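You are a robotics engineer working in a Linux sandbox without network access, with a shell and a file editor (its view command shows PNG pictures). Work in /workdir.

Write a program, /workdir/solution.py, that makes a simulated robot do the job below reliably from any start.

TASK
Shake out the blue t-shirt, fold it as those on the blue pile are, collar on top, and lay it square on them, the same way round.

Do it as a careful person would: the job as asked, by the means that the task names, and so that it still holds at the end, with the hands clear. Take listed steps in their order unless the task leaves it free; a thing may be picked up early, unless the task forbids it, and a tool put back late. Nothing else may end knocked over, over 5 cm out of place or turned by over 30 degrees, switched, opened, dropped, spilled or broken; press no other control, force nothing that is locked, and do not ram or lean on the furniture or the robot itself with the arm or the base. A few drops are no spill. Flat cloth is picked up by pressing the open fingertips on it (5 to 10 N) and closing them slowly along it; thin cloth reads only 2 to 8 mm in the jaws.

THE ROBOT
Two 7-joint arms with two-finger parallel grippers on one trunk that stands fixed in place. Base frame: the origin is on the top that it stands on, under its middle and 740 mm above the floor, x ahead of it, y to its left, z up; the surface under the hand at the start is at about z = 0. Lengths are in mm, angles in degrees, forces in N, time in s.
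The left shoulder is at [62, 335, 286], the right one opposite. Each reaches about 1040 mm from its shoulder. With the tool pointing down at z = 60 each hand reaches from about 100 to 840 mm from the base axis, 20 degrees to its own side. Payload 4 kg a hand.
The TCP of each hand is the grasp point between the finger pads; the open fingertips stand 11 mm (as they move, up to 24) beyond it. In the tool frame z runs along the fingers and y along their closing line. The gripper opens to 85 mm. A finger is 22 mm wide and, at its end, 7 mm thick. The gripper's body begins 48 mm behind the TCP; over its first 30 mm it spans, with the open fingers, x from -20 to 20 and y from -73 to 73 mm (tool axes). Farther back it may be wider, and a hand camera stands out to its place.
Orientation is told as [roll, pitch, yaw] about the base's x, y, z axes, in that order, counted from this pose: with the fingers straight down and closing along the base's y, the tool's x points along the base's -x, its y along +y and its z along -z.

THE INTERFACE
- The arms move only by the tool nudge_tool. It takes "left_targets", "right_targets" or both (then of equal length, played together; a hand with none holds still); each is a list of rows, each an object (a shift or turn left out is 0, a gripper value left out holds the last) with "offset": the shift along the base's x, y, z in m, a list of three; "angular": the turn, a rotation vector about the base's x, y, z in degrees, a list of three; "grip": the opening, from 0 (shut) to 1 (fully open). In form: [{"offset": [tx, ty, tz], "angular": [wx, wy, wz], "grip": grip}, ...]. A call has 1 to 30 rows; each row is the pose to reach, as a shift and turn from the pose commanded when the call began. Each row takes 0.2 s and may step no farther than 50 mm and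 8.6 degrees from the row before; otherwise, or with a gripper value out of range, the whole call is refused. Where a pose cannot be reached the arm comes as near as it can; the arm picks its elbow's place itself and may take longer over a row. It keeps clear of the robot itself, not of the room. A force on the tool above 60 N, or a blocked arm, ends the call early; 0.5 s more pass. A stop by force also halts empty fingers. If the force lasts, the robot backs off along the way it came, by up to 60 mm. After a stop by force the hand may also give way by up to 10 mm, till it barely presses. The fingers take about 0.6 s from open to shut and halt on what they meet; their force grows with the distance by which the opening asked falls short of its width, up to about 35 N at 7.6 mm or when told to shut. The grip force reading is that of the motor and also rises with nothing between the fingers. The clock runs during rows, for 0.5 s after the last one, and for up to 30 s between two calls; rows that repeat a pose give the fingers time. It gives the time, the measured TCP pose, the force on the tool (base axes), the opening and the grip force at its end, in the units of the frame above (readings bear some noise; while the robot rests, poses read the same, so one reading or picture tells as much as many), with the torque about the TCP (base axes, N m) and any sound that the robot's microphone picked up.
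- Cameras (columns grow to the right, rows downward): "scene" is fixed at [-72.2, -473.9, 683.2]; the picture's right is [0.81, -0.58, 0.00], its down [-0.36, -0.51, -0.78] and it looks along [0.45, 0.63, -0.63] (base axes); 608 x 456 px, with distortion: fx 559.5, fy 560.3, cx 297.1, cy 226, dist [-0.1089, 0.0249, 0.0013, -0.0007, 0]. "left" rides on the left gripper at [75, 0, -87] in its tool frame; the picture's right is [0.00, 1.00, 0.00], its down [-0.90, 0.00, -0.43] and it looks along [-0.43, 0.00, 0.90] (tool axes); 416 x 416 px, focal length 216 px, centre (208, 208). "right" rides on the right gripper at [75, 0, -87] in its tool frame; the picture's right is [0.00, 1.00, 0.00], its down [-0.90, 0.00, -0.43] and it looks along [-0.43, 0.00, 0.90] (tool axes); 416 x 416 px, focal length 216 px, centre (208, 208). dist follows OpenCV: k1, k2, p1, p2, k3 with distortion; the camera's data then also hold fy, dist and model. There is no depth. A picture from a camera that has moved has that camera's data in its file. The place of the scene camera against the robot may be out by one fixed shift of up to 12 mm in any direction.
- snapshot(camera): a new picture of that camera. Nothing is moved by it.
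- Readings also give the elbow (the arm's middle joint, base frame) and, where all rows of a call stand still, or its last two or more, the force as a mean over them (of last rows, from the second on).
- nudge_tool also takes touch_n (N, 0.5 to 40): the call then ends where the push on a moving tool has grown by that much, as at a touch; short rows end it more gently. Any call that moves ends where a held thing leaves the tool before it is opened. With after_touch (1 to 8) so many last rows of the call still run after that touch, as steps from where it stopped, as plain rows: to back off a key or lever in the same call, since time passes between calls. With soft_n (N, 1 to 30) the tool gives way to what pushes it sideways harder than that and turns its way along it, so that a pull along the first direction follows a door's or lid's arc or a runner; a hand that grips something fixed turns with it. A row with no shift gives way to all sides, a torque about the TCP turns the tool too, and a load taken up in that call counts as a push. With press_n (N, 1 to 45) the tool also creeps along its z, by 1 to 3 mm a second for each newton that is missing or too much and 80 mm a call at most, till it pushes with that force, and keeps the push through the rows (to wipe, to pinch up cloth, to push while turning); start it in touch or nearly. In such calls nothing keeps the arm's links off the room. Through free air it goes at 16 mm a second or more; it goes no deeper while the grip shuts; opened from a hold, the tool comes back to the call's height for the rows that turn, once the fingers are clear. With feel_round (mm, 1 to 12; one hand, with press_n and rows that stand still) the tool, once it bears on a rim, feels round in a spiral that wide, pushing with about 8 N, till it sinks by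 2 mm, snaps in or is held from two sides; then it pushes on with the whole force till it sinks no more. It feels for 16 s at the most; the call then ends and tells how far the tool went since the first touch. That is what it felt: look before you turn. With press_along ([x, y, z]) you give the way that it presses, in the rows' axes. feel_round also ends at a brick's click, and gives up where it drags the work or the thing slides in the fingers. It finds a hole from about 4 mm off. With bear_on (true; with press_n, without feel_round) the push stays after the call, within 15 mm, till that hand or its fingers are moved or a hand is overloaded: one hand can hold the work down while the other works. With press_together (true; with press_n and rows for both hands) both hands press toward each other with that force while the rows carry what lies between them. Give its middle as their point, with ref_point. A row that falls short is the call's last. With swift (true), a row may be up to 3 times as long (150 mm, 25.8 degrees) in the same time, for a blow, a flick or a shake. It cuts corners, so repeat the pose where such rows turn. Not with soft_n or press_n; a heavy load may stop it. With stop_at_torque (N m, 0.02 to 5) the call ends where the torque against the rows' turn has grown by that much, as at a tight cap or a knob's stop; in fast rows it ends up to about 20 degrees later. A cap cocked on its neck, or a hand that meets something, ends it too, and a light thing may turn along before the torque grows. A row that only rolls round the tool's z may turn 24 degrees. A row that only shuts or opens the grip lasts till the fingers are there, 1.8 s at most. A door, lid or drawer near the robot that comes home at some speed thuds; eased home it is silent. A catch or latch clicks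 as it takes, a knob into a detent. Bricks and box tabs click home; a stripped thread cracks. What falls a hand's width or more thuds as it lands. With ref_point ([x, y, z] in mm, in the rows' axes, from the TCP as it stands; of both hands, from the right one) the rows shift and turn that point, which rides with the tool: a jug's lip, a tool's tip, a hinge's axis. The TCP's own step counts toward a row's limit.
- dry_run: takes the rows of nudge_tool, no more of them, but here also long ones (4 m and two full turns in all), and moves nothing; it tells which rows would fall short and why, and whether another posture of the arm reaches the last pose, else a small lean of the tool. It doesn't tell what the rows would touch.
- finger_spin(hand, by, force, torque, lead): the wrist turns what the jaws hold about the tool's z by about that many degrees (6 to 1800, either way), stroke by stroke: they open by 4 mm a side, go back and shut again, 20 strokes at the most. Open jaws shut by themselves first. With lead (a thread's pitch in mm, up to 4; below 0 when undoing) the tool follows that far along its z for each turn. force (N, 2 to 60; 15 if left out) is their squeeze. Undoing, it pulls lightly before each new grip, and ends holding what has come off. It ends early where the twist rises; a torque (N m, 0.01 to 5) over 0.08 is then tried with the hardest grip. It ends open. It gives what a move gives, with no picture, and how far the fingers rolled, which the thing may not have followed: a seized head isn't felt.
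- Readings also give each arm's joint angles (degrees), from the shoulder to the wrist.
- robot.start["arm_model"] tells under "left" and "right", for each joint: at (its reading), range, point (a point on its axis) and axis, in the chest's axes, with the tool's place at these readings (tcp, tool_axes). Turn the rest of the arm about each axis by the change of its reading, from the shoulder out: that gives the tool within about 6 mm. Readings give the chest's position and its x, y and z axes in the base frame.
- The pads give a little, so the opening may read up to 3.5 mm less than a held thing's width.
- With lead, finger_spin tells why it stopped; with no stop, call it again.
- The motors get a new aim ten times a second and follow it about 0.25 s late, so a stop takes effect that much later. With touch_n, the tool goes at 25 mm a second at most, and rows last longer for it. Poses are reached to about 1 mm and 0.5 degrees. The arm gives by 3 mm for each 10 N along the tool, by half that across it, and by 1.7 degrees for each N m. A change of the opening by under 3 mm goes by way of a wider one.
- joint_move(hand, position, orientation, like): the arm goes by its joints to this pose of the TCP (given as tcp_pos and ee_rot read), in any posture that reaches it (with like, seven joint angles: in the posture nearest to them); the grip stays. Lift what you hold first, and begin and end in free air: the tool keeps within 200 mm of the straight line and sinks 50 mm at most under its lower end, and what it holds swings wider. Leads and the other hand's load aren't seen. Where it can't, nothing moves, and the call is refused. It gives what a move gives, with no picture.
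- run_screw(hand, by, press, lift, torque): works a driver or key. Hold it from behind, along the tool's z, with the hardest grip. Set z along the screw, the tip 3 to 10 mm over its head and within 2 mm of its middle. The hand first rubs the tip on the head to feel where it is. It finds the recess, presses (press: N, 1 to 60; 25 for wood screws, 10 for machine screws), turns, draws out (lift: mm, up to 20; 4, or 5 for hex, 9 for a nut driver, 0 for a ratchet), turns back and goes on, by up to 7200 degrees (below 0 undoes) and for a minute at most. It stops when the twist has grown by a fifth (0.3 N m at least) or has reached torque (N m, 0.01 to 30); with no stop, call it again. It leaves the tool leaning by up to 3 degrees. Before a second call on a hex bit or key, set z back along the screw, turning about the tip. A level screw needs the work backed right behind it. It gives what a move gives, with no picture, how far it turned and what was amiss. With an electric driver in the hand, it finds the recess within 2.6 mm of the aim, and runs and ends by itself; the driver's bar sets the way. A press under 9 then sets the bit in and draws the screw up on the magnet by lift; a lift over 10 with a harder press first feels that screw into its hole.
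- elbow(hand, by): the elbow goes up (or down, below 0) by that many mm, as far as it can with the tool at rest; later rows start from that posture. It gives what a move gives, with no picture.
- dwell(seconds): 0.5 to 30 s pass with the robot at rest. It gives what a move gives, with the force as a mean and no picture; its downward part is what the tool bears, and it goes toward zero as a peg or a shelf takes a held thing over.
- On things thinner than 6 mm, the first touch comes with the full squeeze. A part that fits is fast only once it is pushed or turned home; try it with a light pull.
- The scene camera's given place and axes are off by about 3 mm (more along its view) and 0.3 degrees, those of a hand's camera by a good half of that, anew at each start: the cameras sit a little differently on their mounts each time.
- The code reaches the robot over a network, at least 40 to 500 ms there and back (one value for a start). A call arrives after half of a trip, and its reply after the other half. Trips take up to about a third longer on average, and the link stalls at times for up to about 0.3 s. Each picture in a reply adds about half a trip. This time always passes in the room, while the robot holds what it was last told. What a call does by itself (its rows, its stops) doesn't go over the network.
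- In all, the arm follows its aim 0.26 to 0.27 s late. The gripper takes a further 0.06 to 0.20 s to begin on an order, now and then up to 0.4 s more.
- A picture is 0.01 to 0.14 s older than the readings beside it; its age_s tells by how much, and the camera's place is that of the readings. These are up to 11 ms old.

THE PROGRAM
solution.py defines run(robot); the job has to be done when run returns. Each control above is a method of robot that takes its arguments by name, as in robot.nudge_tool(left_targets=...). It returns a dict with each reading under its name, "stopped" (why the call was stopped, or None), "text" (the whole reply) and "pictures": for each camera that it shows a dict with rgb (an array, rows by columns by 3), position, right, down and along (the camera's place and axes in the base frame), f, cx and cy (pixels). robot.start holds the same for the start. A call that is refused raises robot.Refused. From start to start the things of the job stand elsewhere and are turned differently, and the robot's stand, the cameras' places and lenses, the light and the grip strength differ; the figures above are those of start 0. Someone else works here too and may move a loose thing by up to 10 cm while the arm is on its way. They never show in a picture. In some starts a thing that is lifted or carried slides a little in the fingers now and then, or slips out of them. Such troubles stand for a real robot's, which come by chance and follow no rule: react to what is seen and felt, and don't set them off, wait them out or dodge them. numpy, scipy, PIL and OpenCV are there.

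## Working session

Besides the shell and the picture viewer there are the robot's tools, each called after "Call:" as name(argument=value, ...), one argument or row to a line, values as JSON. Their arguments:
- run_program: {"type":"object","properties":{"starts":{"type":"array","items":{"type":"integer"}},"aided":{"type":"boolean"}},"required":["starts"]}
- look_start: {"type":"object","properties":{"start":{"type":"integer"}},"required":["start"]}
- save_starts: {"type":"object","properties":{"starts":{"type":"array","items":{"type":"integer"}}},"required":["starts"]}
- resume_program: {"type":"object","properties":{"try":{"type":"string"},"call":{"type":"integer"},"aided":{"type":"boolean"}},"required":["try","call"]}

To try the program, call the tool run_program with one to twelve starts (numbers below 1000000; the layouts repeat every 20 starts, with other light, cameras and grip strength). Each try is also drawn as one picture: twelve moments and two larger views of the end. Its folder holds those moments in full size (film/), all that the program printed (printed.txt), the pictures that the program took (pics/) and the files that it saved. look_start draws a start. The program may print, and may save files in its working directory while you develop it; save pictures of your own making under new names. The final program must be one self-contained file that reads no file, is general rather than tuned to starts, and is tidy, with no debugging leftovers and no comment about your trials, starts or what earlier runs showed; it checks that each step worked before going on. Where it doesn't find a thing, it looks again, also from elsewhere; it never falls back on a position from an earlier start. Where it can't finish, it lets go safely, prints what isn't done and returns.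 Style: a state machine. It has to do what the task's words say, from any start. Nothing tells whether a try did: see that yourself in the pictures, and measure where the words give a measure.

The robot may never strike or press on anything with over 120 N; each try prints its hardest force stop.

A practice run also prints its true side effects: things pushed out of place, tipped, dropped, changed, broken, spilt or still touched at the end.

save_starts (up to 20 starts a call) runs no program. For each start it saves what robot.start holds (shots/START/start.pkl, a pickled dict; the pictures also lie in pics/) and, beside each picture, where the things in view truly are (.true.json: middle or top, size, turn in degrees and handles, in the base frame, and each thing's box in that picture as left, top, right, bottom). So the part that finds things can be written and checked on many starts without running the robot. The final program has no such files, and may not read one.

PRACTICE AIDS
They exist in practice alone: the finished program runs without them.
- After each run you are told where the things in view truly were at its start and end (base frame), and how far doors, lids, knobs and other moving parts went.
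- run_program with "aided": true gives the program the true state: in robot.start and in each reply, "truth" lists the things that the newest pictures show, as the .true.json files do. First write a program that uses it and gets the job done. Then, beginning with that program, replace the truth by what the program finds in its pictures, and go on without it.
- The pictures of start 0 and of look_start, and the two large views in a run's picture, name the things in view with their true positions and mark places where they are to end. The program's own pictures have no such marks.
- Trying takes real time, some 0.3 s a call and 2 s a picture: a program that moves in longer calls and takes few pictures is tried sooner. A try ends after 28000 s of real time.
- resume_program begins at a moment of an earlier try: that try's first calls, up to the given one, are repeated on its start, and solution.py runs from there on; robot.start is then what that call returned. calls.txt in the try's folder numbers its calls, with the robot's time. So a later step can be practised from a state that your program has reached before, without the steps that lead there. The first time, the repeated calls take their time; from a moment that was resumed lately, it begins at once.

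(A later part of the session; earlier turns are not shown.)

View /workdir/pics/g.jpg

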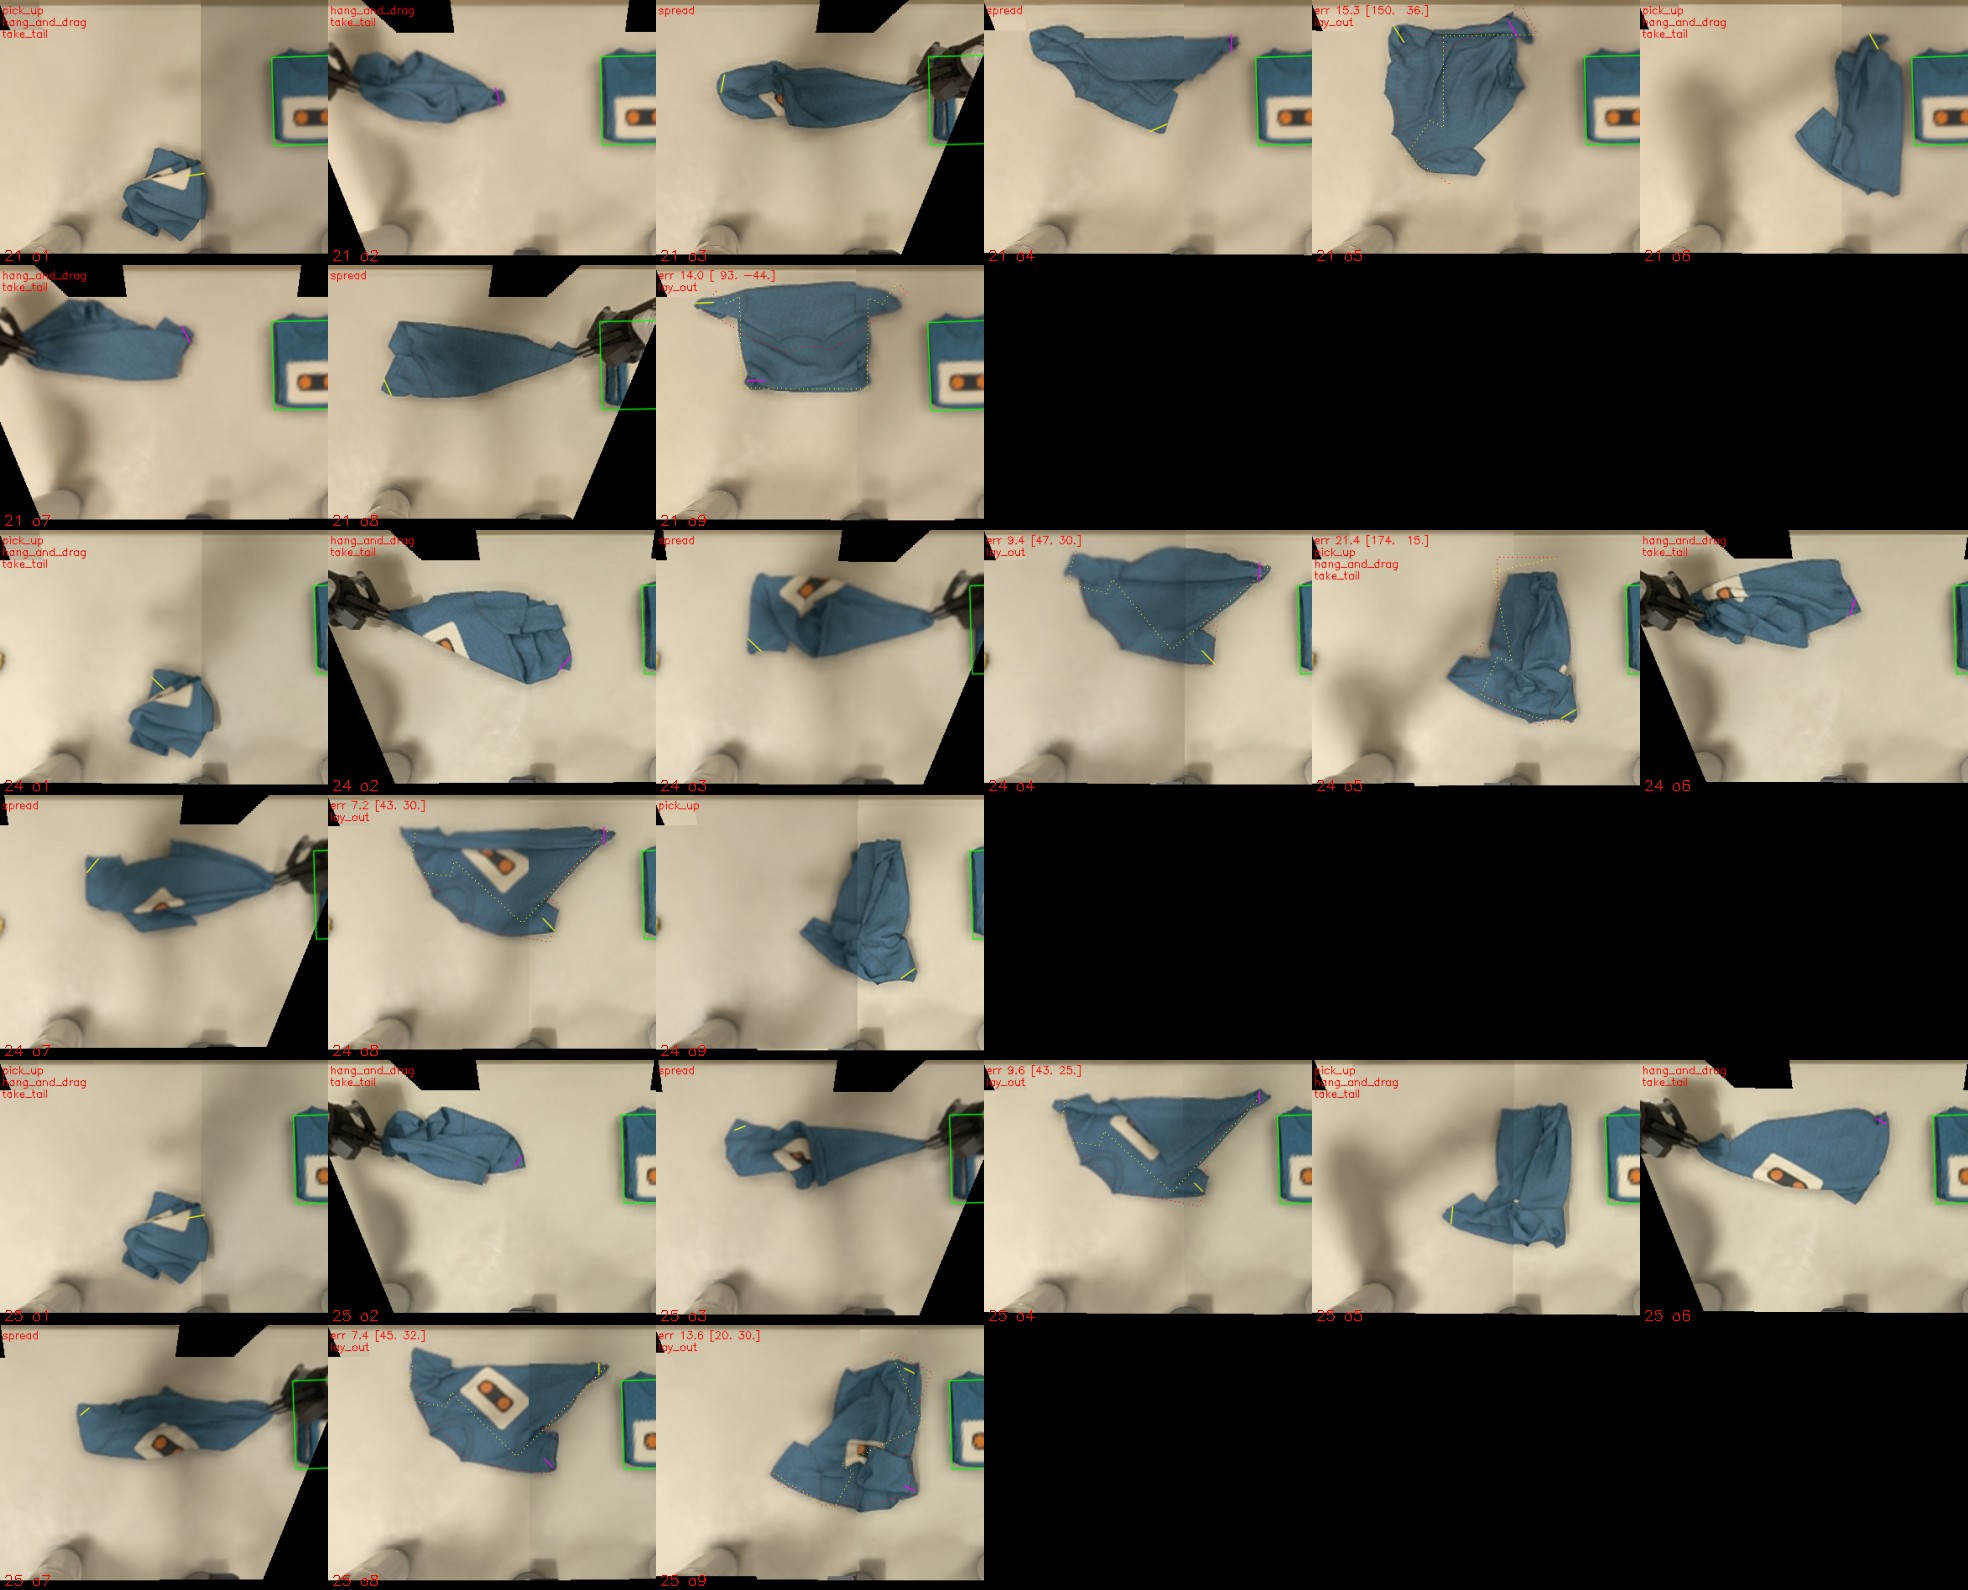

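```bash
cd /workdir && ls && wc -l src/*.py dev/*.py && cat src/p0_head.py src/p1_motion.py
```

```text
__pycache__
dev
fake
mk.sh
pics
runs
shots
solution.py
src
start0
   44 src/p0_head.py
  231 src/p1_motion.py
  271 src/p2_vision.py
  532 src/p3_task.py
   15 dev/e1.py
   25 dev/e2.py
   53 dev/e3.py
   74 dev/fake.py
   23 dev/geo.py
   15 dev/grid.py
   88 dev/hook.py
   45 dev/kin.py
  178 dev/lib.py
   13 dev/mont.py
   11 dev/show.py
   14 dev/t1.py
    8 dev/t2.py
    2 dev/v0.py
   10 dev/v1.py
   29 dev/zoom.py
 1681 total
"""Shake out the t-shirt, fold it like those on the pile and lay it on them.

Lengths are in mm and angles in degrees, in the base frame.
"""
import itertools

import cv2
import numpy as np
from scipy.spatial.transform import Rotation

cv2.setNumThreads(1)

HANDS = ('left', 'right')
SIDE = {'left': 1, 'right': -1}


def other(hand):
    return 'right' if hand == 'left' else 'left'


def length(v):
    return float(np.linalg.norm(v))


def unit(v):
    return np.asarray(v, float) / (length(v) + 1e-9)


def perp(v):
    return np.array([-v[1], v[0]])


def heading(v):
    return float(np.degrees(np.arctan2(v[1], v[0])))


def direction(angle):
    return np.array([np.cos(np.radians(angle)), np.sin(np.radians(angle))])


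def wrap(angle, period=360):
    return (angle + period / 2) % period - period / 2


# ---------------------------------------------------------------- moving
# A pose is [x, y, z of the fingertips, lean toward x, lean toward y, yaw].

TIP = 23.0
TOOL_AT_HOME = np.diag([-1.0, 1.0, -1.0])
UPPER_ARM, FOREARM = 421.0, 314.0
EASY_JOINTS = [0, 0, -25, 88, 0, 95, 140]

# Balls (x, y, z, radius) that cover a hand, in its tool frame, and the robot's middle pole.
HAND_BALLS = np.array([
    [0, 18, 0, 16], [0, -18, 0, 16], [0, 34, -45, 28], [0, -34, -45, 28], [0, 28, -85, 36],
    [0, -28, -85, 36], [0, 0, -130, 44], [82, 0, -95, 26], [-48, 0, -135, 24], [52, 22, -185, 26],
    [52, -22, -185, 26], [0, 0, -180, 46], [0, 0, -240, 48], [0, 0, -310, 58]], float)
POLE_BALLS = np.array([[0, 0, z, 22] for z in range(120, 900, 40)]
                      + [[x, 0, 85, 32] for x in (-40, 0, 46)] + [[0, 0, 30, 46]], float)
LEANS = np.array([lean for lean in itertools.product(range(-50, 51, 10), repeat=2) if length(lean) < 52])


class Mishap(Exception):
    """A step did not go as planned."""


def orientation(pose):
    lean = np.stack([-pose[..., 4], pose[..., 3], 0 * pose[..., 3]], -1)
    return (Rotation.from_rotvec(lean, degrees=True)
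            * Rotation.from_rotvec(pose[..., 5:] * [0, 0, 1], degrees=True))


def tcp(pose):
    return pose[..., :3] + orientation(pose).apply([0, 0, TIP])


def gaps(first, second):
    """The least gap between each set of balls in first and each set in second."""
    a, b = first.reshape(-1, 4).astype(np.float32), second.reshape(-1, 4).astype(np.float32)
    square = (a[:, :3] ** 2).sum(1)[:, None] + (b[:, :3] ** 2).sum(1) - 2 * a[:, :3] @ b[:, :3].T
    gap = np.sqrt(np.maximum(square, 0)) - a[:, 3:] - b[:, 3]
    return gap.reshape(len(first), first.shape[1], -1).min(1).reshape(len(first), len(second), -1).min(2)


def arm_balls(hand, poses, wall):
    """Balls that cover an arm, elbow up, at each pose, and the room that it has there."""
    axes = orientation(poses).as_matrix() @ TOOL_AT_HOME
    tool = tcp(poses)[:, None] + np.einsum('nij,kj->nki', axes, HAND_BALLS[:, :3])
    shoulder, wrist = np.array([60.0, SIDE[hand] * 332, 286]), tool[:, -1]
    span = np.linalg.norm(wrist - shoulder, axis=1, keepdims=True)
    out = (wrist - shoulder) / span
    up = [0, 0, 1] - out * out[:, 2:]
    up /= np.linalg.norm(up, axis=1, keepdims=True) + 1e-9
    along = np.clip((UPPER_ARM ** 2 - FOREARM ** 2 + span ** 2) / (2 * span), -UPPER_ARM, UPPER_ARM)
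    elbow = shoulder + out * along + up * np.sqrt(UPPER_ARM ** 2 - along ** 2)
    links = ([wrist + (elbow - wrist) * t for t in (0.25, 0.5, 0.75, 1)]
             + [elbow + (shoulder - elbow) * t for t in (0.2, 0.4, 0.6, 0.8, 1)]
             + [0 * elbow + shoulder - [0, 0, drop] for drop in (86, 166, 246)])
    centres = np.concatenate([tool, np.stack(links, 1)], 1)
    radii = np.r_[HAND_BALLS[:, 3], 52, 52, 52, 64, [58] * 5, [50] * 3]
    balls = np.concatenate([centres, np.broadcast_to(radii[:, None], centres.shape[:2] + (1,))], 2)
    bend = np.degrees(np.arccos(np.clip(((wrist - elbow) * axes[:, :, 2]).sum(1) / FOREARM, -1, 1)))
    roll = 180 + SIDE[hand] * (np.degrees(np.arctan2(out[:, 1], out[:, 0])) - poses[:, 5])
    tool_balls = balls[:, :len(HAND_BALLS)]
    room = np.min([span[:, 0] - 252, 722 - span[:, 0], 3 * (115 - bend), 195 - roll, roll + 125,
                   wall - (centres[..., 0] + radii).max(1),
                   (tool_balls[:, 2:, 2] - tool_balls[:, 2:, 3]).min(1) + 10,
                   gaps(balls, POLE_BALLS[None])[:, 0], gaps(tool_balls, balls[:1, -4:])[:, 0]], 0)
    return balls, room


def tightness(room):
    return np.maximum(22 - room, 0) / 10 + np.maximum(6 - room, 0)


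class Route:
    """A list of poses for both hands, with its cost and the least room along it."""

    def __init__(self, start, wall):
        self.last, self.wall = dict(start), wall
        self.steps, self.cost, self.room = [], 0.0, np.inf

    def add(self, spots, level=False):
        """Go on to spots (hand: x, y, z, yaw), each hand leaning so as to have room.

        With level, both fingertips of a hand are to stand at one height.
        """
        choices = []
        for hand in HANDS:
            poses, cost = self.last[hand][None], np.zeros(1)
            if hand in spots:
                x, y, z, yaw = spots[hand]
                leans = np.outer(range(-49, 50, 7), direction(yaw)) if level else LEANS
                poses = np.c_[np.tile([x, y, z], (len(leans), 1)), leans, np.full(len(leans), yaw)]
                change = 0 if level else ((leans - self.last[hand][3:5]) ** 2).sum(1)
                cost = ((leans ** 2).sum(1) + change) / 25 ** 2
            balls, room = arm_balls(hand, poses, self.wall)
            if hand not in spots:
                room = np.full(1, np.inf)
            cost = cost + tightness(room)
            keep = np.argsort(cost)[:28]
            choices.append((poses[keep], balls[keep], room[keep], cost[keep]))
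        left, right = choices
        between = gaps(left[1], right[1]) - 8
        total = left[3][:, None] + right[3] + tightness(between)
        i, j = np.unravel_index(np.argmin(total), total.shape)
        self.last = {'left': left[0][i], 'right': right[0][j]}
        self.steps.append({hand: self.last[hand] for hand in spots})
        self.cost += total[i, j]
        self.room = min(self.room, left[2][i], right[2][j], between[i, j])
        return self

    def extend(self, way):
        for spots in way:
            self.add(spots)
        return self


class Arms:
    """Moves both hands and keeps their poses."""

    def __init__(self, robot):
        self.robot = robot
        self.wall = np.inf
        self.pose = {hand: np.zeros(6) for hand in HANDS}
        self.read(robot.start)

    def read(self, reply):
        self.reply = reply
        for hand in HANDS:
            turn = Rotation.from_euler('xyz', reply[hand + '_ee_rot'], degrees=True)
            up = turn.apply([0, 0, 1])
            lean = unit(up[:2]) * np.degrees(np.arccos(np.clip(up[2], -1, 1)))
            yaw = heading((orientation(np.r_[0, 0, 0, lean, 0]).inv() * turn).apply([1, 0, 0]))
            before = self.pose[hand][5]
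            self.pose[hand] = np.r_[reply[hand + '_tcp_pos'] - TIP * up, lean, before + wrap(yaw - before)]

    def holds(self, hand):
        return 0.8 < self.reply[hand + '_opening'] < 24

    def play(self, rows, grips=None, may_stop=False, **options):
        """One call. rows is a list of {hand: pose}, grips a list of openings in mm."""
        targets = {}
        for hand in rows[0]:
            poses = np.array([row[hand] for row in rows])
            shifts = (tcp(poses) - tcp(self.pose[hand])) / 1000
            turns = (orientation(poses) * orientation(self.pose[hand]).inv()).as_rotvec(degrees=True)
            targets[hand + '_targets'] = [
                {'offset': shift.tolist(), 'angular': turn.tolist(),
                 **({} if grips is None else {'grip': min(1.0, float(grips[k]) / 85)})}
                for k, (shift, turn) in enumerate(zip(shifts, turns))]
        self.read(self.robot.nudge_tool(**targets, **options))
        stopped = self.reply['stopped']
        if stopped and not (may_stop and 'as much as was asked' in stopped):
            raise Mishap(stopped)
        if not stopped and 'press_n' not in options:
            for hand, pose in rows[-1].items():
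                miss = length(self.pose[hand][:3] - pose[:3])
                if miss > 20:
                    raise Mishap(f'the {hand} hand fell short by {miss:.0f} mm')
                if options.get('swift') and miss < 10:
                    self.pose[hand] = pose.copy()
        return bool(stopped)

    def move(self, steps, opening=None, stride=44.0, **options):
        """Go through steps, each {hand: pose}, in short rows. True if a touch ended it."""
        hands = [hand for hand in HANDS if any(hand in step for step in steps)]
        rows, now = [], {hand: self.pose[hand] for hand in hands}
        for step in steps:
            change = {hand: step.get(hand, now[hand]) - now[hand] for hand in hands}
            count = int(max(max(length(c[:3]) / stride, length(c[3:]) / 7.0) for c in change.values())) + 1
            rows += [{hand: now[hand] + change[hand] * (k + 1) / count for hand in hands} for k in range(count)]
            now = rows[-1]
        while rows:
            turned = [max(length((row[hand] - self.pose[hand])[3:]) for hand in hands) for row in rows[:30]]
            count = next((k for k, angle in enumerate(turned) if angle > 160), len(turned))
            if self.play(rows[:count], None if opening is None else [opening] * count, **options):
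                return True
            rows = rows[count:]
        return False

    def shifted(self, hands, shift):
        return {hand: self.pose[hand] + np.r_[shift, 0, 0, 0] for hand in hands}

    def room_along(self, steps):
        """The least room on the way through steps, beyond what is lacking at its two ends."""
        now, poses = dict(self.pose), {hand: [] for hand in HANDS}
        for step in steps:
            for hand in HANDS:
                poses[hand].append(np.linspace(now[hand], step.get(hand, now[hand]), 7))
            now.update(step)
        (left, left_room), (right, right_room) = (arm_balls(h, np.vstack(poses[h]), self.wall) for h in HANDS)
        rooms = np.array([left_room, right_room, [gaps(a[None], b[None])[0, 0] - 8 for a, b in zip(left, right)]])
        return (rooms - np.minimum(np.minimum(rooms[:, :1], rooms[:, -1:]) - 10, 0)).min()

    def travel(self, goal, opening=None, then=()):
        """Take empty hands to goal by a way with room for both arms, and on through then."""
        ways = [[goal]]
        aside = {hand: parked(hand) for hand in goal}
        for hand in goal:
            rest = {h: pose for h, pose in goal.items() if h != hand}
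            ways += [[{hand: goal[hand]}, rest], [{hand: aside[hand], **rest}, goal]]
            ways += [[{hand: np.r_[(self.pose[hand] + goal[hand])[:3] / 2 + [shift, 0, 60], 0, 0, goal[hand][5]]},
                      goal] for shift in (90, -90)]
        ways.append([aside, goal])
        rooms = []
        for way in ways:
            rooms.append(self.room_along(way))
            if rooms[-1] > 8:
                break
        self.move([step for step in ways[int(np.argmax(rooms))] if step] + list(then), opening)

    def unwind(self, hand):
        """Bring an empty, raised arm that has wound itself up back to an easy posture."""
        joints = self.reply[hand + '_joint angles']
        if abs(joints[0]) < 65 and -95 < joints[2] < 25 and abs(joints[4]) < 70 and joints[6] > 0:
            return
        place = np.array([240.0, SIDE[hand] * 250, 400, 0, 0, 0])
        try:
            self.move([{hand: np.r_[place[:3], self.pose[hand][3:]]}])
        except Mishap:
            pass
        try:
            reply = self.robot.joint_move(hand=hand, position=tcp(place).tolist(), orientation=[0, 0, 0],
                                          like=EASY_JOINTS)
        except self.robot.Refused:
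            return
        self.pose[hand][5] = 0
        self.read(reply)


def parked(hand):
    return np.array([390.0, SIDE[hand] * 490, 330, 0, 0, SIDE[hand] * 50])
```

```bash
cd /workdir && cat src/p3_task.py
```

```text
# ---------------------------------------------------------------- the job

PILE_TOP = 42.0
SIDE_FOLD = 89.0        # from the shirt's middle to each side fold
HALF_FOLD = 208.0       # from the collar to the fold across
BITE = 30.0             # from the cloth's edge to the inner finger
JAWS = 34.0             # the opening with which a pinch begins
TAIL_BITE = 12.0
PRESS = 6.0
SHAKE = np.array([0.0, -85.0])
CARRY_END = 1


class Grip:
    """A pinch: the spot where the fingers meet and the line along which they close.

    With outward, the inner finger keeps its place and the outer one sweeps the edge to it.
    """

    def __init__(self, spot, closing, outward=False, height=4.0, jaws=None):
        self.spot, self.closing, self.height = spot, unit(closing), height
        self.jaws = jaws or JAWS
        self.start = spot + (self.closing * self.jaws / 2 if outward else 0)

    def yaws(self, hand, wall, play):
        """The yaws at which a hand has room for this pinch, the easiest first, with their costs."""
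        found = []
        for offset in play:
            for turns in range(-2, 3):
                yaw = wrap(heading(self.closing) - 90, 180) + offset + 180 * turns
                if -90 < SIDE[hand] * yaw < 300:
                    poses = np.array([[*self.start, self.height, *(lean * direction(yaw)), yaw]
                                      for lean in range(-49, 50, 7)])
                    room = arm_balls(hand, poses, wall)[1]
                    cost = tightness(room) + (poses[:, 3:5] ** 2).sum(1) / 25 ** 2
                    if room.max() > 2:
                        found.append((cost.min() + abs(offset) / 12 + abs(SIDE[hand] * yaw - 50) / 200, yaw))
        return sorted(found)[:3]


class Hold:
    """A planned pinch of one hand or both, and the way on from it."""

    def __init__(self, grips, route):
        self.grips, self.route = grips, route
        self.down, self.onward = route.steps[0], route.steps[1:]


class Job:
    def __init__(self, robot):
        self.robot = robot
        self.arms = Arms(robot)
        self.pile = None
        self.shape = None
        self.holder = None
        self.drags = 0
        self.done = None
        self.along = None
        self.rounds = 0

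    # -------- looking

    def view_poses(self, hands, shift=(0, 0)):
        return {hand: np.array([295.0 + shift[0], SIDE[hand] * 175 + shift[1], 455, 0, 0, 0]) for hand in hands}

    def look(self, hands=HANDS, shift=(0, 0)):
        """Find the wall, the pile and the shirt from above."""
        poses = self.view_poses(hands, shift)
        self.arms.travel(poses, 85)
        self.pictures = [self.robot.snapshot(camera=hand)['pictures'][hand] for hand in hands]
        self.table, top = Plan(self.pictures, 3), Plan(self.pictures, PILE_TOP - 3)
        if np.isinf(self.arms.wall):
            self.arms.wall = self.table.wall() or np.inf
        stacks = find_stacks(top)
        if self.pile is not None:
            stacks = [s for s in stacks if length(s.centre - self.pile.centre) < 125
                      and abs(wrap(s.angle - self.pile.angle)) < 35]
        if stacks and self.done != 'placed':
            self.pile = min(stacks, key=lambda s: lookup(top.blue, resample(s.outline(22), 80)).mean())
        if self.pile is None or np.isinf(self.arms.wall):
            return False
        self.shape = Shape(self.table.cloth() & (1 - paint(self.pile.outline(24))))
        for hand in hands:
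            self.arms.unwind(hand)
        return self.shape.area > 5000

    def pile_edge(self):
        return max(self.pile.outline()[:, 1].max(), -230.0)

    def off_pile(self, spot):
        return cv2.pointPolygonTest(self.pile.outline().astype(np.float32), tuple(spot), True) < -36

    def shows_print(self):
        bare = cv2.morphologyEx(self.shape.mask & (1 - self.table.blue), cv2.MORPH_OPEN, disc(6))
        return bare.sum() * CELL ** 2 > 500

    # -------- pinching and letting go

    def plan_hold(self, choices, onward=None, play=()):
        """The easiest of the choices, each {hand: Grip}; onward(grips, yaws) gives the way on.

        Where there is no room for any, the fingers may close askew by one of the angles in play.
        """
        wall = self.arms.wall
        start = {hand: self.arms.pose[hand] if hand == self.holder else parked(hand) for hand in HANDS}
        for offsets in ((0,), (0, *play)):
            begun = []
            for grips in choices:
                for picks in itertools.product(*(grip.yaws(hand, wall, offsets) for hand, grip in grips.items())):
                    yaws = {hand: yaw for hand, (_, yaw) in zip(grips, picks)}
                    route = Route(start, wall).add({h: (*g.start, g.height, yaws[h]) for h, g in grips.items()}, True)
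                    route.cost += sum(cost for cost, _ in picks)
                    begun.append((route, grips, yaws))
            holds = []
            for route, grips, yaws in sorted(begun, key=lambda b: b[0].cost):
                for spots in onward(grips, yaws) if onward else ():
                    if route.room >= 0:
                        route.add(spots)
                if route.room >= 0:
                    holds.append(Hold(grips, route))
                if len(holds) == 3:
                    break
            if holds:
                return min(holds, key=lambda hold: hold.route.cost)
        return None

    def pinch(self, hold):
        arms, grips = self.arms, hold.grips
        jaws = max(grip.jaws for grip in grips.values())
        above = {hand: pose + [0, 0, 110, 0, 0, 0] for hand, pose in hold.down.items()}
        idle = {hand: parked(hand) for hand in HANDS if hand not in grips and hand != self.holder}
        arms.travel({**above, **idle}, jaws, [{hand: pose + [0, 0, 7, 0, 0, 0] for hand, pose in hold.down.items()}])
        shut = np.r_[0, 0, np.linspace(0, 1, 7)[1:], 1]
        sweep = {hand: np.r_[grip.spot - grip.start + 0.6 * perp(grip.closing), 0, 0, 0, 0]
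                 for hand, grip in grips.items()}
        arms.play([{hand: arms.pose[hand] + part * sweep[hand] for hand in grips} for part in shut],
                  jaws * (1 - shut), press_n=PRESS, press_along=[0, 0, -1])
        self.check_hold(grips)

    def check_hold(self, hands):
        for hand in hands:
            if not self.arms.holds(hand):
                raise Mishap(f'the {hand} hand has no cloth')

    def let_go(self, hands, ahead):
        """Open, and stroke the pinched edge out ahead on the way up."""
        arms = self.arms
        half = JAWS / 2
        stroke = ((half / 3, 0), (half * 2 / 3, 0), (half, 0), (half, 0), (half, 0), (half + 12, 1), (half + 24, 3),
                  (half + 26, 18), (half + 10, 55), (half - 5, 92), (0, 130))
        for scale in (1, 0.5, 0):
            rows = [arms.shifted(hands, np.r_[ahead * on * scale, up]) for on, up in stroke]
            if arms.room_along(rows[7::3]) > 0:
                break
        arms.play(rows, np.minimum(4 + (JAWS - 4) * np.arange(1, 12) / 3, JAWS))
        if self.holder in hands:
            self.holder = None

    def shake(self, hands, across):
        swing = np.r_[across * SHAKE[0], SHAKE[1]]
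        self.arms.play([self.arms.shifted(hands, swing * part) for part in (1, 0, 1, 0, 0)], swift=True)
        self.check_hold(hands)

    def follow(self, way, **options):
        route = Route(self.arms.pose, self.arms.wall).extend(way)
        if route.room < -12:
            raise Mishap('the arms have no room for the move')
        return self.arms.move(route.steps, **options)

    # -------- states

    def prepare(self):
        for hand in HANDS:
            self.arms.unwind(hand)
        return self.survey

    def survey(self):
        self.rounds += 1
        if self.rounds > 14:
            return None
        if not any(self.look(shift=shift) for shift in ((0, 0), (-70, 120), (-40, -130))):
            return None
        done, self.done = self.done, None
        if done == 'sides':
            return self.fold_in_half
        if done == 'half':
            return self.place
        self.lie = Lie(self.shape) if self.shape.area > 60000 else None
        if self.lie and self.lie.error < 18:
            self.hold = self.plan_second_fold()
            if self.hold:
                return self.fold_second_side
            self.hold = self.plan_side_hold()
            if self.hold:
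                return self.lay_out
        if done == 'spread':
            self.hold = self.plan_next_corner()
            if self.hold:
                self.pinch(self.hold)
                return self.spread
        return self.pick_up

    def pick_up(self):
        """Pinch a corner of the crumpled shirt with one hand."""
        spots = [(place + 16 * inward, perp(inward), angle / 30) for place, inward, angle in self.shape.corners()]
        for place in resample(self.shape.edge, 10):
            inward = unit(self.shape.centre - place)
            spots.append((place + 30 * inward, perp(inward), 7))
        holds = [(self.plan_hold([{hand: Grip(spot, closing, height=8, jaws=42)}], play=(-45, 45, 90)), cost)
                 for spot, closing, cost in spots if self.off_pile(spot) for hand in HANDS]
        holds = [(hold.route.cost + cost + ('right' in hold.grips), hold) for hold, cost in holds if hold]
        if not holds:
            return None
        hold = min(holds, key=lambda h: h[0])[1]
        self.pinch(hold)
        self.holder, = hold.grips
        self.drags = 0
        return self.hang_and_drag

    def hang_and_drag(self):
        """Shake the shirt from one hand and draw it out on the table, so that its lowest point trails."""
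        arms, hand = self.arms, self.holder
        x, edge = arms.wall - 200, self.pile_edge()
        first, last = (edge + 70, edge + 560) if hand == 'left' else (edge + 530, edge + 60)
        start, yaw = arms.pose[hand], SIDE[hand] * 45
        clear = np.r_[np.clip(start[0], 190, x + 60), start[1], 170, start[5]]
        top = np.r_[x, first, 535, yaw]
        arms.travel({other(hand): parked(other(hand))})
        self.follow({hand: spot} for spot in np.linspace(clear, top, 4))
        self.shake([hand], np.array([1.0, 0]))
        self.follow({hand: spot} for spot in np.linspace(np.r_[x, first, 480, yaw], np.r_[x, last, 16, yaw], 5))
        self.check_hold([hand])
        self.drags += 1
        return self.take_tail

    def take_tail(self):
        """Pinch the trailing tip with the free hand."""
        hand, held = other(self.holder), self.arms.pose[self.holder][:2]
        if not self.look([hand], (0, np.clip(held[1] + SIDE[hand] * 420, -200, 300) - SIDE[hand] * 175)):
            raise Mishap('the shirt is not in view')
        reach = np.linalg.norm(self.shape.edge - held, axis=1)
        far = self.shape.edge[np.argmax(reach)]
        tips = [c for c in self.shape.corners() if length(c[0] - held) > reach.max() - 45]
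        tips = sorted(tips, key=lambda c: 0.5 * c[2] - length(c[0] - held)) + [(far, unit(held - far), 180)]
        for place, inward, _ in tips:
            grip = Grip(place + TAIL_BITE * inward, perp(inward), height=5)
            hold = self.off_pile(grip.spot) and self.plan_hold([{hand: grip}], play=(-30, 30, 90))
            if hold:
                break
        else:
            raise Mishap('the trailing tip is out of reach')
        self.pinch(hold)
        if self.drags >= 4 or (self.drags >= 2 and reach.max() > 390):
            self.holder = None
            return self.spread
        self.let_go([self.holder], np.zeros(2))
        self.holder = hand
        return self.hang_and_drag

    @staticmethod
    def pair(middle, angle, width, heights, yaws):
        """Spots of both hands on a line through middle that heads from the right hand to the left."""
        return {hand: (*(middle + direction(angle) * SIDE[hand] * width / 2), heights[hand], yaws[hand])
                for hand in HANDS}

    def lift_way(self, spots, yaws, middle, angle, width, heights, end_yaws):
        """The way from two pinched spots up to where the shirt hangs."""
        line = spots['left'] - spots['right']
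        first = np.r_[(spots['left'] + spots['right']) / 2, 90 + wrap(heading(line) - 90), length(line) - 10,
                      130, 130, yaws['left'], yaws['right']]
        last = np.r_[middle, angle, width, heights['left'], heights['right'], end_yaws['left'], end_yaws['right']]
        way = []
        for part in np.linspace(0, 1, 5):
            k = first + (last - first) * np.r_[[part] * 4, [min(1, 1.4 * part)] * 2, part, part]
            way.append(self.pair(k[:2], k[2], k[3], dict(zip(HANDS, k[4:6])), dict(zip(HANDS, k[6:]))))
        return way

    def spread(self):
        """Stretch the shirt between both hands, shake it and lay it down."""
        arms = self.arms
        spots = {hand: arms.pose[hand][:2] for hand in HANDS}
        line = spots['left'] - spots['right']
        turn = -wrap(heading(line) - 90)
        yaws = {hand: SIDE[hand] * np.clip(SIDE[hand] * (arms.pose[hand][5] + turn), 10, 200) for hand in HANDS}
        middle = np.array([arms.wall - 250, self.pile_edge() + 290])
        heights = dict.fromkeys(HANDS, 430.0)
        self.follow(self.lift_way(spots, {hand: arms.pose[hand][5] for hand in HANDS},
                                  middle, 90, max(length(line) - 10, 210), heights, yaws))
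        self.follow([self.pair(middle, 90, 530, heights, yaws)], stride=15, touch_n=2.5, may_stop=True)
        self.check_hold(HANDS)
        width = length(arms.pose['left'][:3] - arms.pose['right'][:3]) - 14
        self.follow([self.pair(middle, 90, width, heights, yaws)])
        self.shake(HANDS, np.array([1.0, 0]))
        lay = ((max(arms.wall - 430, 170), 400), (arms.wall - 260, 250), (arms.wall - 135, 90), (arms.wall - 100, 12))
        self.follow(self.pair(np.array([x, middle[1]]), 90, width, dict.fromkeys(HANDS, z), yaws) for x, z in lay)
        self.check_hold(HANDS)
        self.ends = [arms.pose[hand][:2] for hand in HANDS]
        self.let_go(HANDS, np.array([0.3, 0]))
        self.done = 'spread'
        return self.survey

    def plan_next_corner(self):
        """Plan to hold the corner that hung lowest and the more pointed end of the fold."""
        shape = self.shape
        line = unit(self.ends[0] - self.ends[1])
        depth = [(abs((c[0] - self.ends[0]) @ perp(line)) - c[2] / 2, c) for c in shape.corners(115)]
        if not depth or max(d for d, _ in depth) < 110:
            return None
        place, inward, _ = max(depth, key=lambda d: d[0])[1]
        low = Grip(place + TAIL_BITE * inward, perp(inward))
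        tips = [(shape.outermost(sign * line), -sign * line) for sign in (1, -1)]
        for tip, inward in sorted(tips, key=lambda t: (np.linalg.norm(shape.edge - t[0], axis=1) < 110).sum()):
            end = Grip(tip + TAIL_BITE * inward, perp(inward))
            first, second = sorted((low, end), key=lambda grip: -grip.spot[1])
            hold = self.off_pile(end.spot) and self.plan_hold([{'left': first, 'right': second}], play=(-30, 30))
            if hold:
                return hold
        return None

    def corner_grip(self, corner):
        """A pinch on a corner of the shirt as it lies, or None if other cloth is in the way."""
        lie, sign = self.lie, np.sign(corner[0])
        place = lie.place(corner)
        if abs(lie.beyond_fold(corner)) < 45:
            line = perp(direction(lie.figures[2]))
            line *= np.sign(line @ (place - self.shape.centre))
            tip = self.shape.outermost(line, place, 80)
            return None if tip is None else Grip(tip - TAIL_BITE * line, perp(line))
        if lie.bareness(corner) < 12:
            return None
        outward, down = (unit(lie.place(corner + step) - place) for step in ([sign, 0], [0, 1]))
        is_hem = corner[1] > 300
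        tip = self.shape.outermost(unit(outward + down) if is_hem else unit(outward - 0.15 * down), place, 45)
        if tip is None:
            return None
        return Grip(tip - BITE * outward + (-12 if is_hem else 4) * down, outward, outward=True)

    def bed(self):
        """Where the middle of the collar is to lie for folding; the hem then points to the wall."""
        return np.array([max(self.arms.wall - 500, 88.0), max(self.pile_edge() + 135, -45.0)])

    def side_ways(self, grips, yaws, sleeve_hand):
        """The ways by which a hold on one side lifts the shirt, and lays it with that side folded in."""
        hem_hand, bed = other(sleeve_hand), self.bed()
        held = {sleeve_hand: SLEEVE + [-BITE, 4], hem_hand: HEM + [-BITE, -12]}
        angle = 180 if sleeve_hand == 'left' else 0
        spots = {hand: grip.spot for hand, grip in grips.items()}
        turn = angle - 90 - wrap(heading(spots['left'] - spots['right']) - 90)
        end_yaws = {hand: yaws[hand] + turn - (wrap(yaws[hand] + turn, 180) if abs(wrap(yaws[hand] + turn, 180)) < 50
                                               else 0) for hand in HANDS}

        def at(line, slope, back=0.0, flat=1.0, lift=0.0):
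            """Both hands, with the cloth rising at a slope from a line of the shirt that is on the table."""
            run, rise = direction(slope)
            return {hand: (bed[0] + v, bed[1] - line - (u - line) * run + back,
                           (u - line) * rise * flat + lift, end_yaws[hand]) for hand, (u, v) in held.items()}
        hang = at(-SLEEVE[0], 90, 30, lift=30)
        lift = self.lift_way(spots, yaws, np.mean([hang[hand][:2] for hand in HANDS], 0), angle,
                             HEM[1] - SLEEVE[1] - 40, {hand: hang[hand][2] for hand in HANDS}, end_yaws)
        lay = [at(-SLEEVE[0], 88, 30, lift=5), at(-200, 68, 20), at(-130, 55, 10), at(-50, 48), at(30, 45),
               at(SIDE_FOLD, 45, lift=6)]
        fold = [at(SIDE_FOLD, slope, flat=0.85, lift=lift)
                for slope, lift in ((70, 8), (100, 10), (130, 12), (155, 14), (180, 16))]
        return lift, [hang], lay, fold

    def plan_side_hold(self):
        best = None
        for sign in (1, -1):
            sleeve, hem = (self.corner_grip(corner * [sign, 1]) for corner in (SLEEVE, HEM))
            if not (sleeve and hem and self.off_pile(sleeve.spot) and self.off_pile(hem.spot)):
                continue
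            for hand in HANDS:
                if SIDE[hand] * unit(sleeve.spot - hem.spot)[1] < -0.55:
                    continue
                hold = self.plan_hold([{hand: sleeve, other(hand): hem}],
                                      lambda grips, yaws: sum(self.side_ways(grips, yaws, hand), []), (-25, 25))
                if hold and (best is None or hold.route.cost < best.route.cost):
                    best, self.sleeve_hand = hold, hand
        return best

    def lay_out(self):
        """Lift the shirt by one side, shake it, draw it out flat and fold that side in."""
        self.pinch(self.hold)
        yaws = {hand: pose[5] for hand, pose in self.hold.down.items()}
        lift, hang, lay, fold = self.side_ways(self.hold.grips, yaws, self.sleeve_hand)
        self.follow(lift)
        self.follow(hang, stride=15, touch_n=3, may_stop=True)
        self.shake(HANDS, np.array([0, -1.0]))
        self.follow(lay, stride=35)
        self.follow(fold, stride=25)
        self.check_hold(HANDS)
        self.let_go(HANDS, np.array([0, 1.0]))
        return self.survey

    @staticmethod
    def fold_way(grips, yaws, point, outward, height):
        """The way that turns the pinched spots over the line through point, square to outward."""
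        way = []
        for slope in (25, 55, 90, 125, 155, 180):
            run, rise = direction(slope)
            spots = {}
            for hand, grip in grips.items():
                radius = (grip.spot - point) @ outward
                spots[hand] = (*(grip.spot - outward * radius * (1 - run)),
                               0.85 * radius * rise + 6 + (height - 6) * slope / 180, yaws[hand])
            way.append(spots)
        return way

    def plan_second_fold(self):
        """Plan the second side fold, if the shirt lies flat, face down, with the first one made."""
        lie = self.lie
        sign = 1 if abs(lie.beyond_fold(np.array([100.0, 200]))) < abs(lie.beyond_fold(np.array([-100.0, 200]))) else -1
        errors = [lie.beyond_fold(np.array([sign * SIDE_FOLD, v])) for v in (20, 400)]
        if lie.error > 9 or max(np.abs(errors)) > 25 or self.shows_print():
            return None
        sleeve, hem = (self.corner_grip(corner * [-sign, 1]) for corner in (SLEEVE, HEM))
        if not (sleeve and hem):
            return None
        point = lie.place(np.array([-sign * SIDE_FOLD, 200]))
        outward = hem.closing
        self.along = unit(lie.place(np.array([0.0, 300])) - lie.place(np.array([0.0, 100])))
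        return self.plan_hold([{hand: sleeve, other(hand): hem} for hand in HANDS],
                              lambda grips, yaws: self.fold_way(grips, yaws, point, outward, 18), (-25, 25))

    def fold_second_side(self):
        self.fold(self.hold)
        self.done = 'sides'
        return self.survey

    def fold(self, hold):
        self.pinch(hold)
        self.arms.move(hold.onward, stride=25)
        self.check_hold(HANDS)
        self.let_go(HANDS, -hold.grips['left'].closing)

    def end_grips(self, outward, bite, height, jaws=None):
        """Pinches by the two corners at one end of the folded shirt."""
        edge, across = self.shape.edge, perp(outward)
        across *= np.sign(across[1])
        near = edge[edge @ outward > (edge @ outward).max() - 70] @ across
        middle, half = (near.max() + near.min()) / 2, np.ptp(near) / 2
        grips = {}
        for hand in HANDS:
            side = middle + SIDE[hand] * (half - 20)
            end = (edge[np.abs(edge @ across - side) < 8] @ outward).max()
            grips[hand] = Grip(side * across + (end - bite) * outward, outward, True, height, jaws)
        return grips

    def square_up(self):
        """Correct the direction from collar to hem by the folded shirt's outline."""
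        angle = cv2.minAreaRect(self.shape.hull)[2]
        self.along = direction(heading(self.along) + wrap(angle - heading(self.along), 90))

    def fold_in_half(self):
        self.square_up()
        point = self.along * ((self.shape.edge @ self.along).min() + HALF_FOLD)
        hold = self.plan_hold([self.end_grips(self.along, BITE, 8)],
                              lambda grips, yaws: self.fold_way(grips, yaws, point, self.along, 24), (-45, 45, 90))
        if not hold:
            return self.pick_up
        self.fold(hold)
        self.done = 'half'
        return self.survey

    def place(self):
        self.square_up()
        pile, bite = self.pile, 32.0
        grips = self.end_grips(CARRY_END * self.along, bite, 16, 46)
        spots = {hand: grip.spot for hand, grip in grips.items()}
        width = length(spots['left'] - spots['right'])
        ahead = -CARRY_END * direction(pile.angle)
        hanging = FOLDED[0] - bite
        tail = pile.centre - ahead * FOLDED[0] / 2

        def ways(_, yaws):
            turn = wrap(pile.angle + 90 - heading(spots['left'] - spots['right']))
            end_yaws = {hand: yaws[hand] + turn for hand in HANDS}

            def at(on, up):
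                return self.pair(tail + ahead * on, pile.angle + 90, width,
                                 dict.fromkeys(HANDS, PILE_TOP + up), end_yaws)
            lift = [{hand: (*(spots[hand] - grips[hand].closing * back), z, yaws[hand]) for hand in HANDS}
                    for back, z in ((20, 90), (70, 190), (90, PILE_TOP + hanging + 40))]
            return lift + [at(-15, hanging + 40), at(-15, hanging + 5), at(40, hanging - 15), at(110, 105),
                           at(hanging - 15, 55), at(hanging, 18)]
        hold = self.plan_hold([grips], ways, (-25, 25))
        if not hold:
            return None
        self.pinch(hold)
        self.arms.move(hold.onward[:4], stride=30)
        self.check_hold(HANDS)
        self.arms.move(hold.onward[4:], stride=22)
        self.let_go(HANDS, ahead)
        self.done = 'placed'
        return self.check

    def check(self):
        self.look(shift=(0, -120))
        return None

    def recover(self):
        """Get the hands free and up again, keeping a hold that one hand still has in the air."""
        arms = self.arms
        self.done = None
        self.rounds += 0.5
        holding = [hand for hand in HANDS if arms.holds(hand)]
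        aloft = [hand for hand in holding if arms.pose[hand][2] > 120]
        self.holder = aloft[0] if aloft and self.rounds < 14 else None
        for hand in HANDS:
            if hand != self.holder:
                try:
                    arms.move([arms.shifted([hand], [0, 0, 0])], 45)
                    arms.move([arms.shifted([hand], [0, 0, max(0, 140 - arms.pose[hand][2])])])
                except Mishap:
                    pass
        if self.holder:
            self.drags = 1
            return self.hang_and_drag
        return self.survey

    def run(self):
        state = self.prepare
        while state:
            try:
                state = state()
            except (Mishap, self.robot.Refused) as trouble:
                print(f'{state.__name__}: {trouble}')
                state = self.recover


def run(robot):
    Job(robot).run()
```

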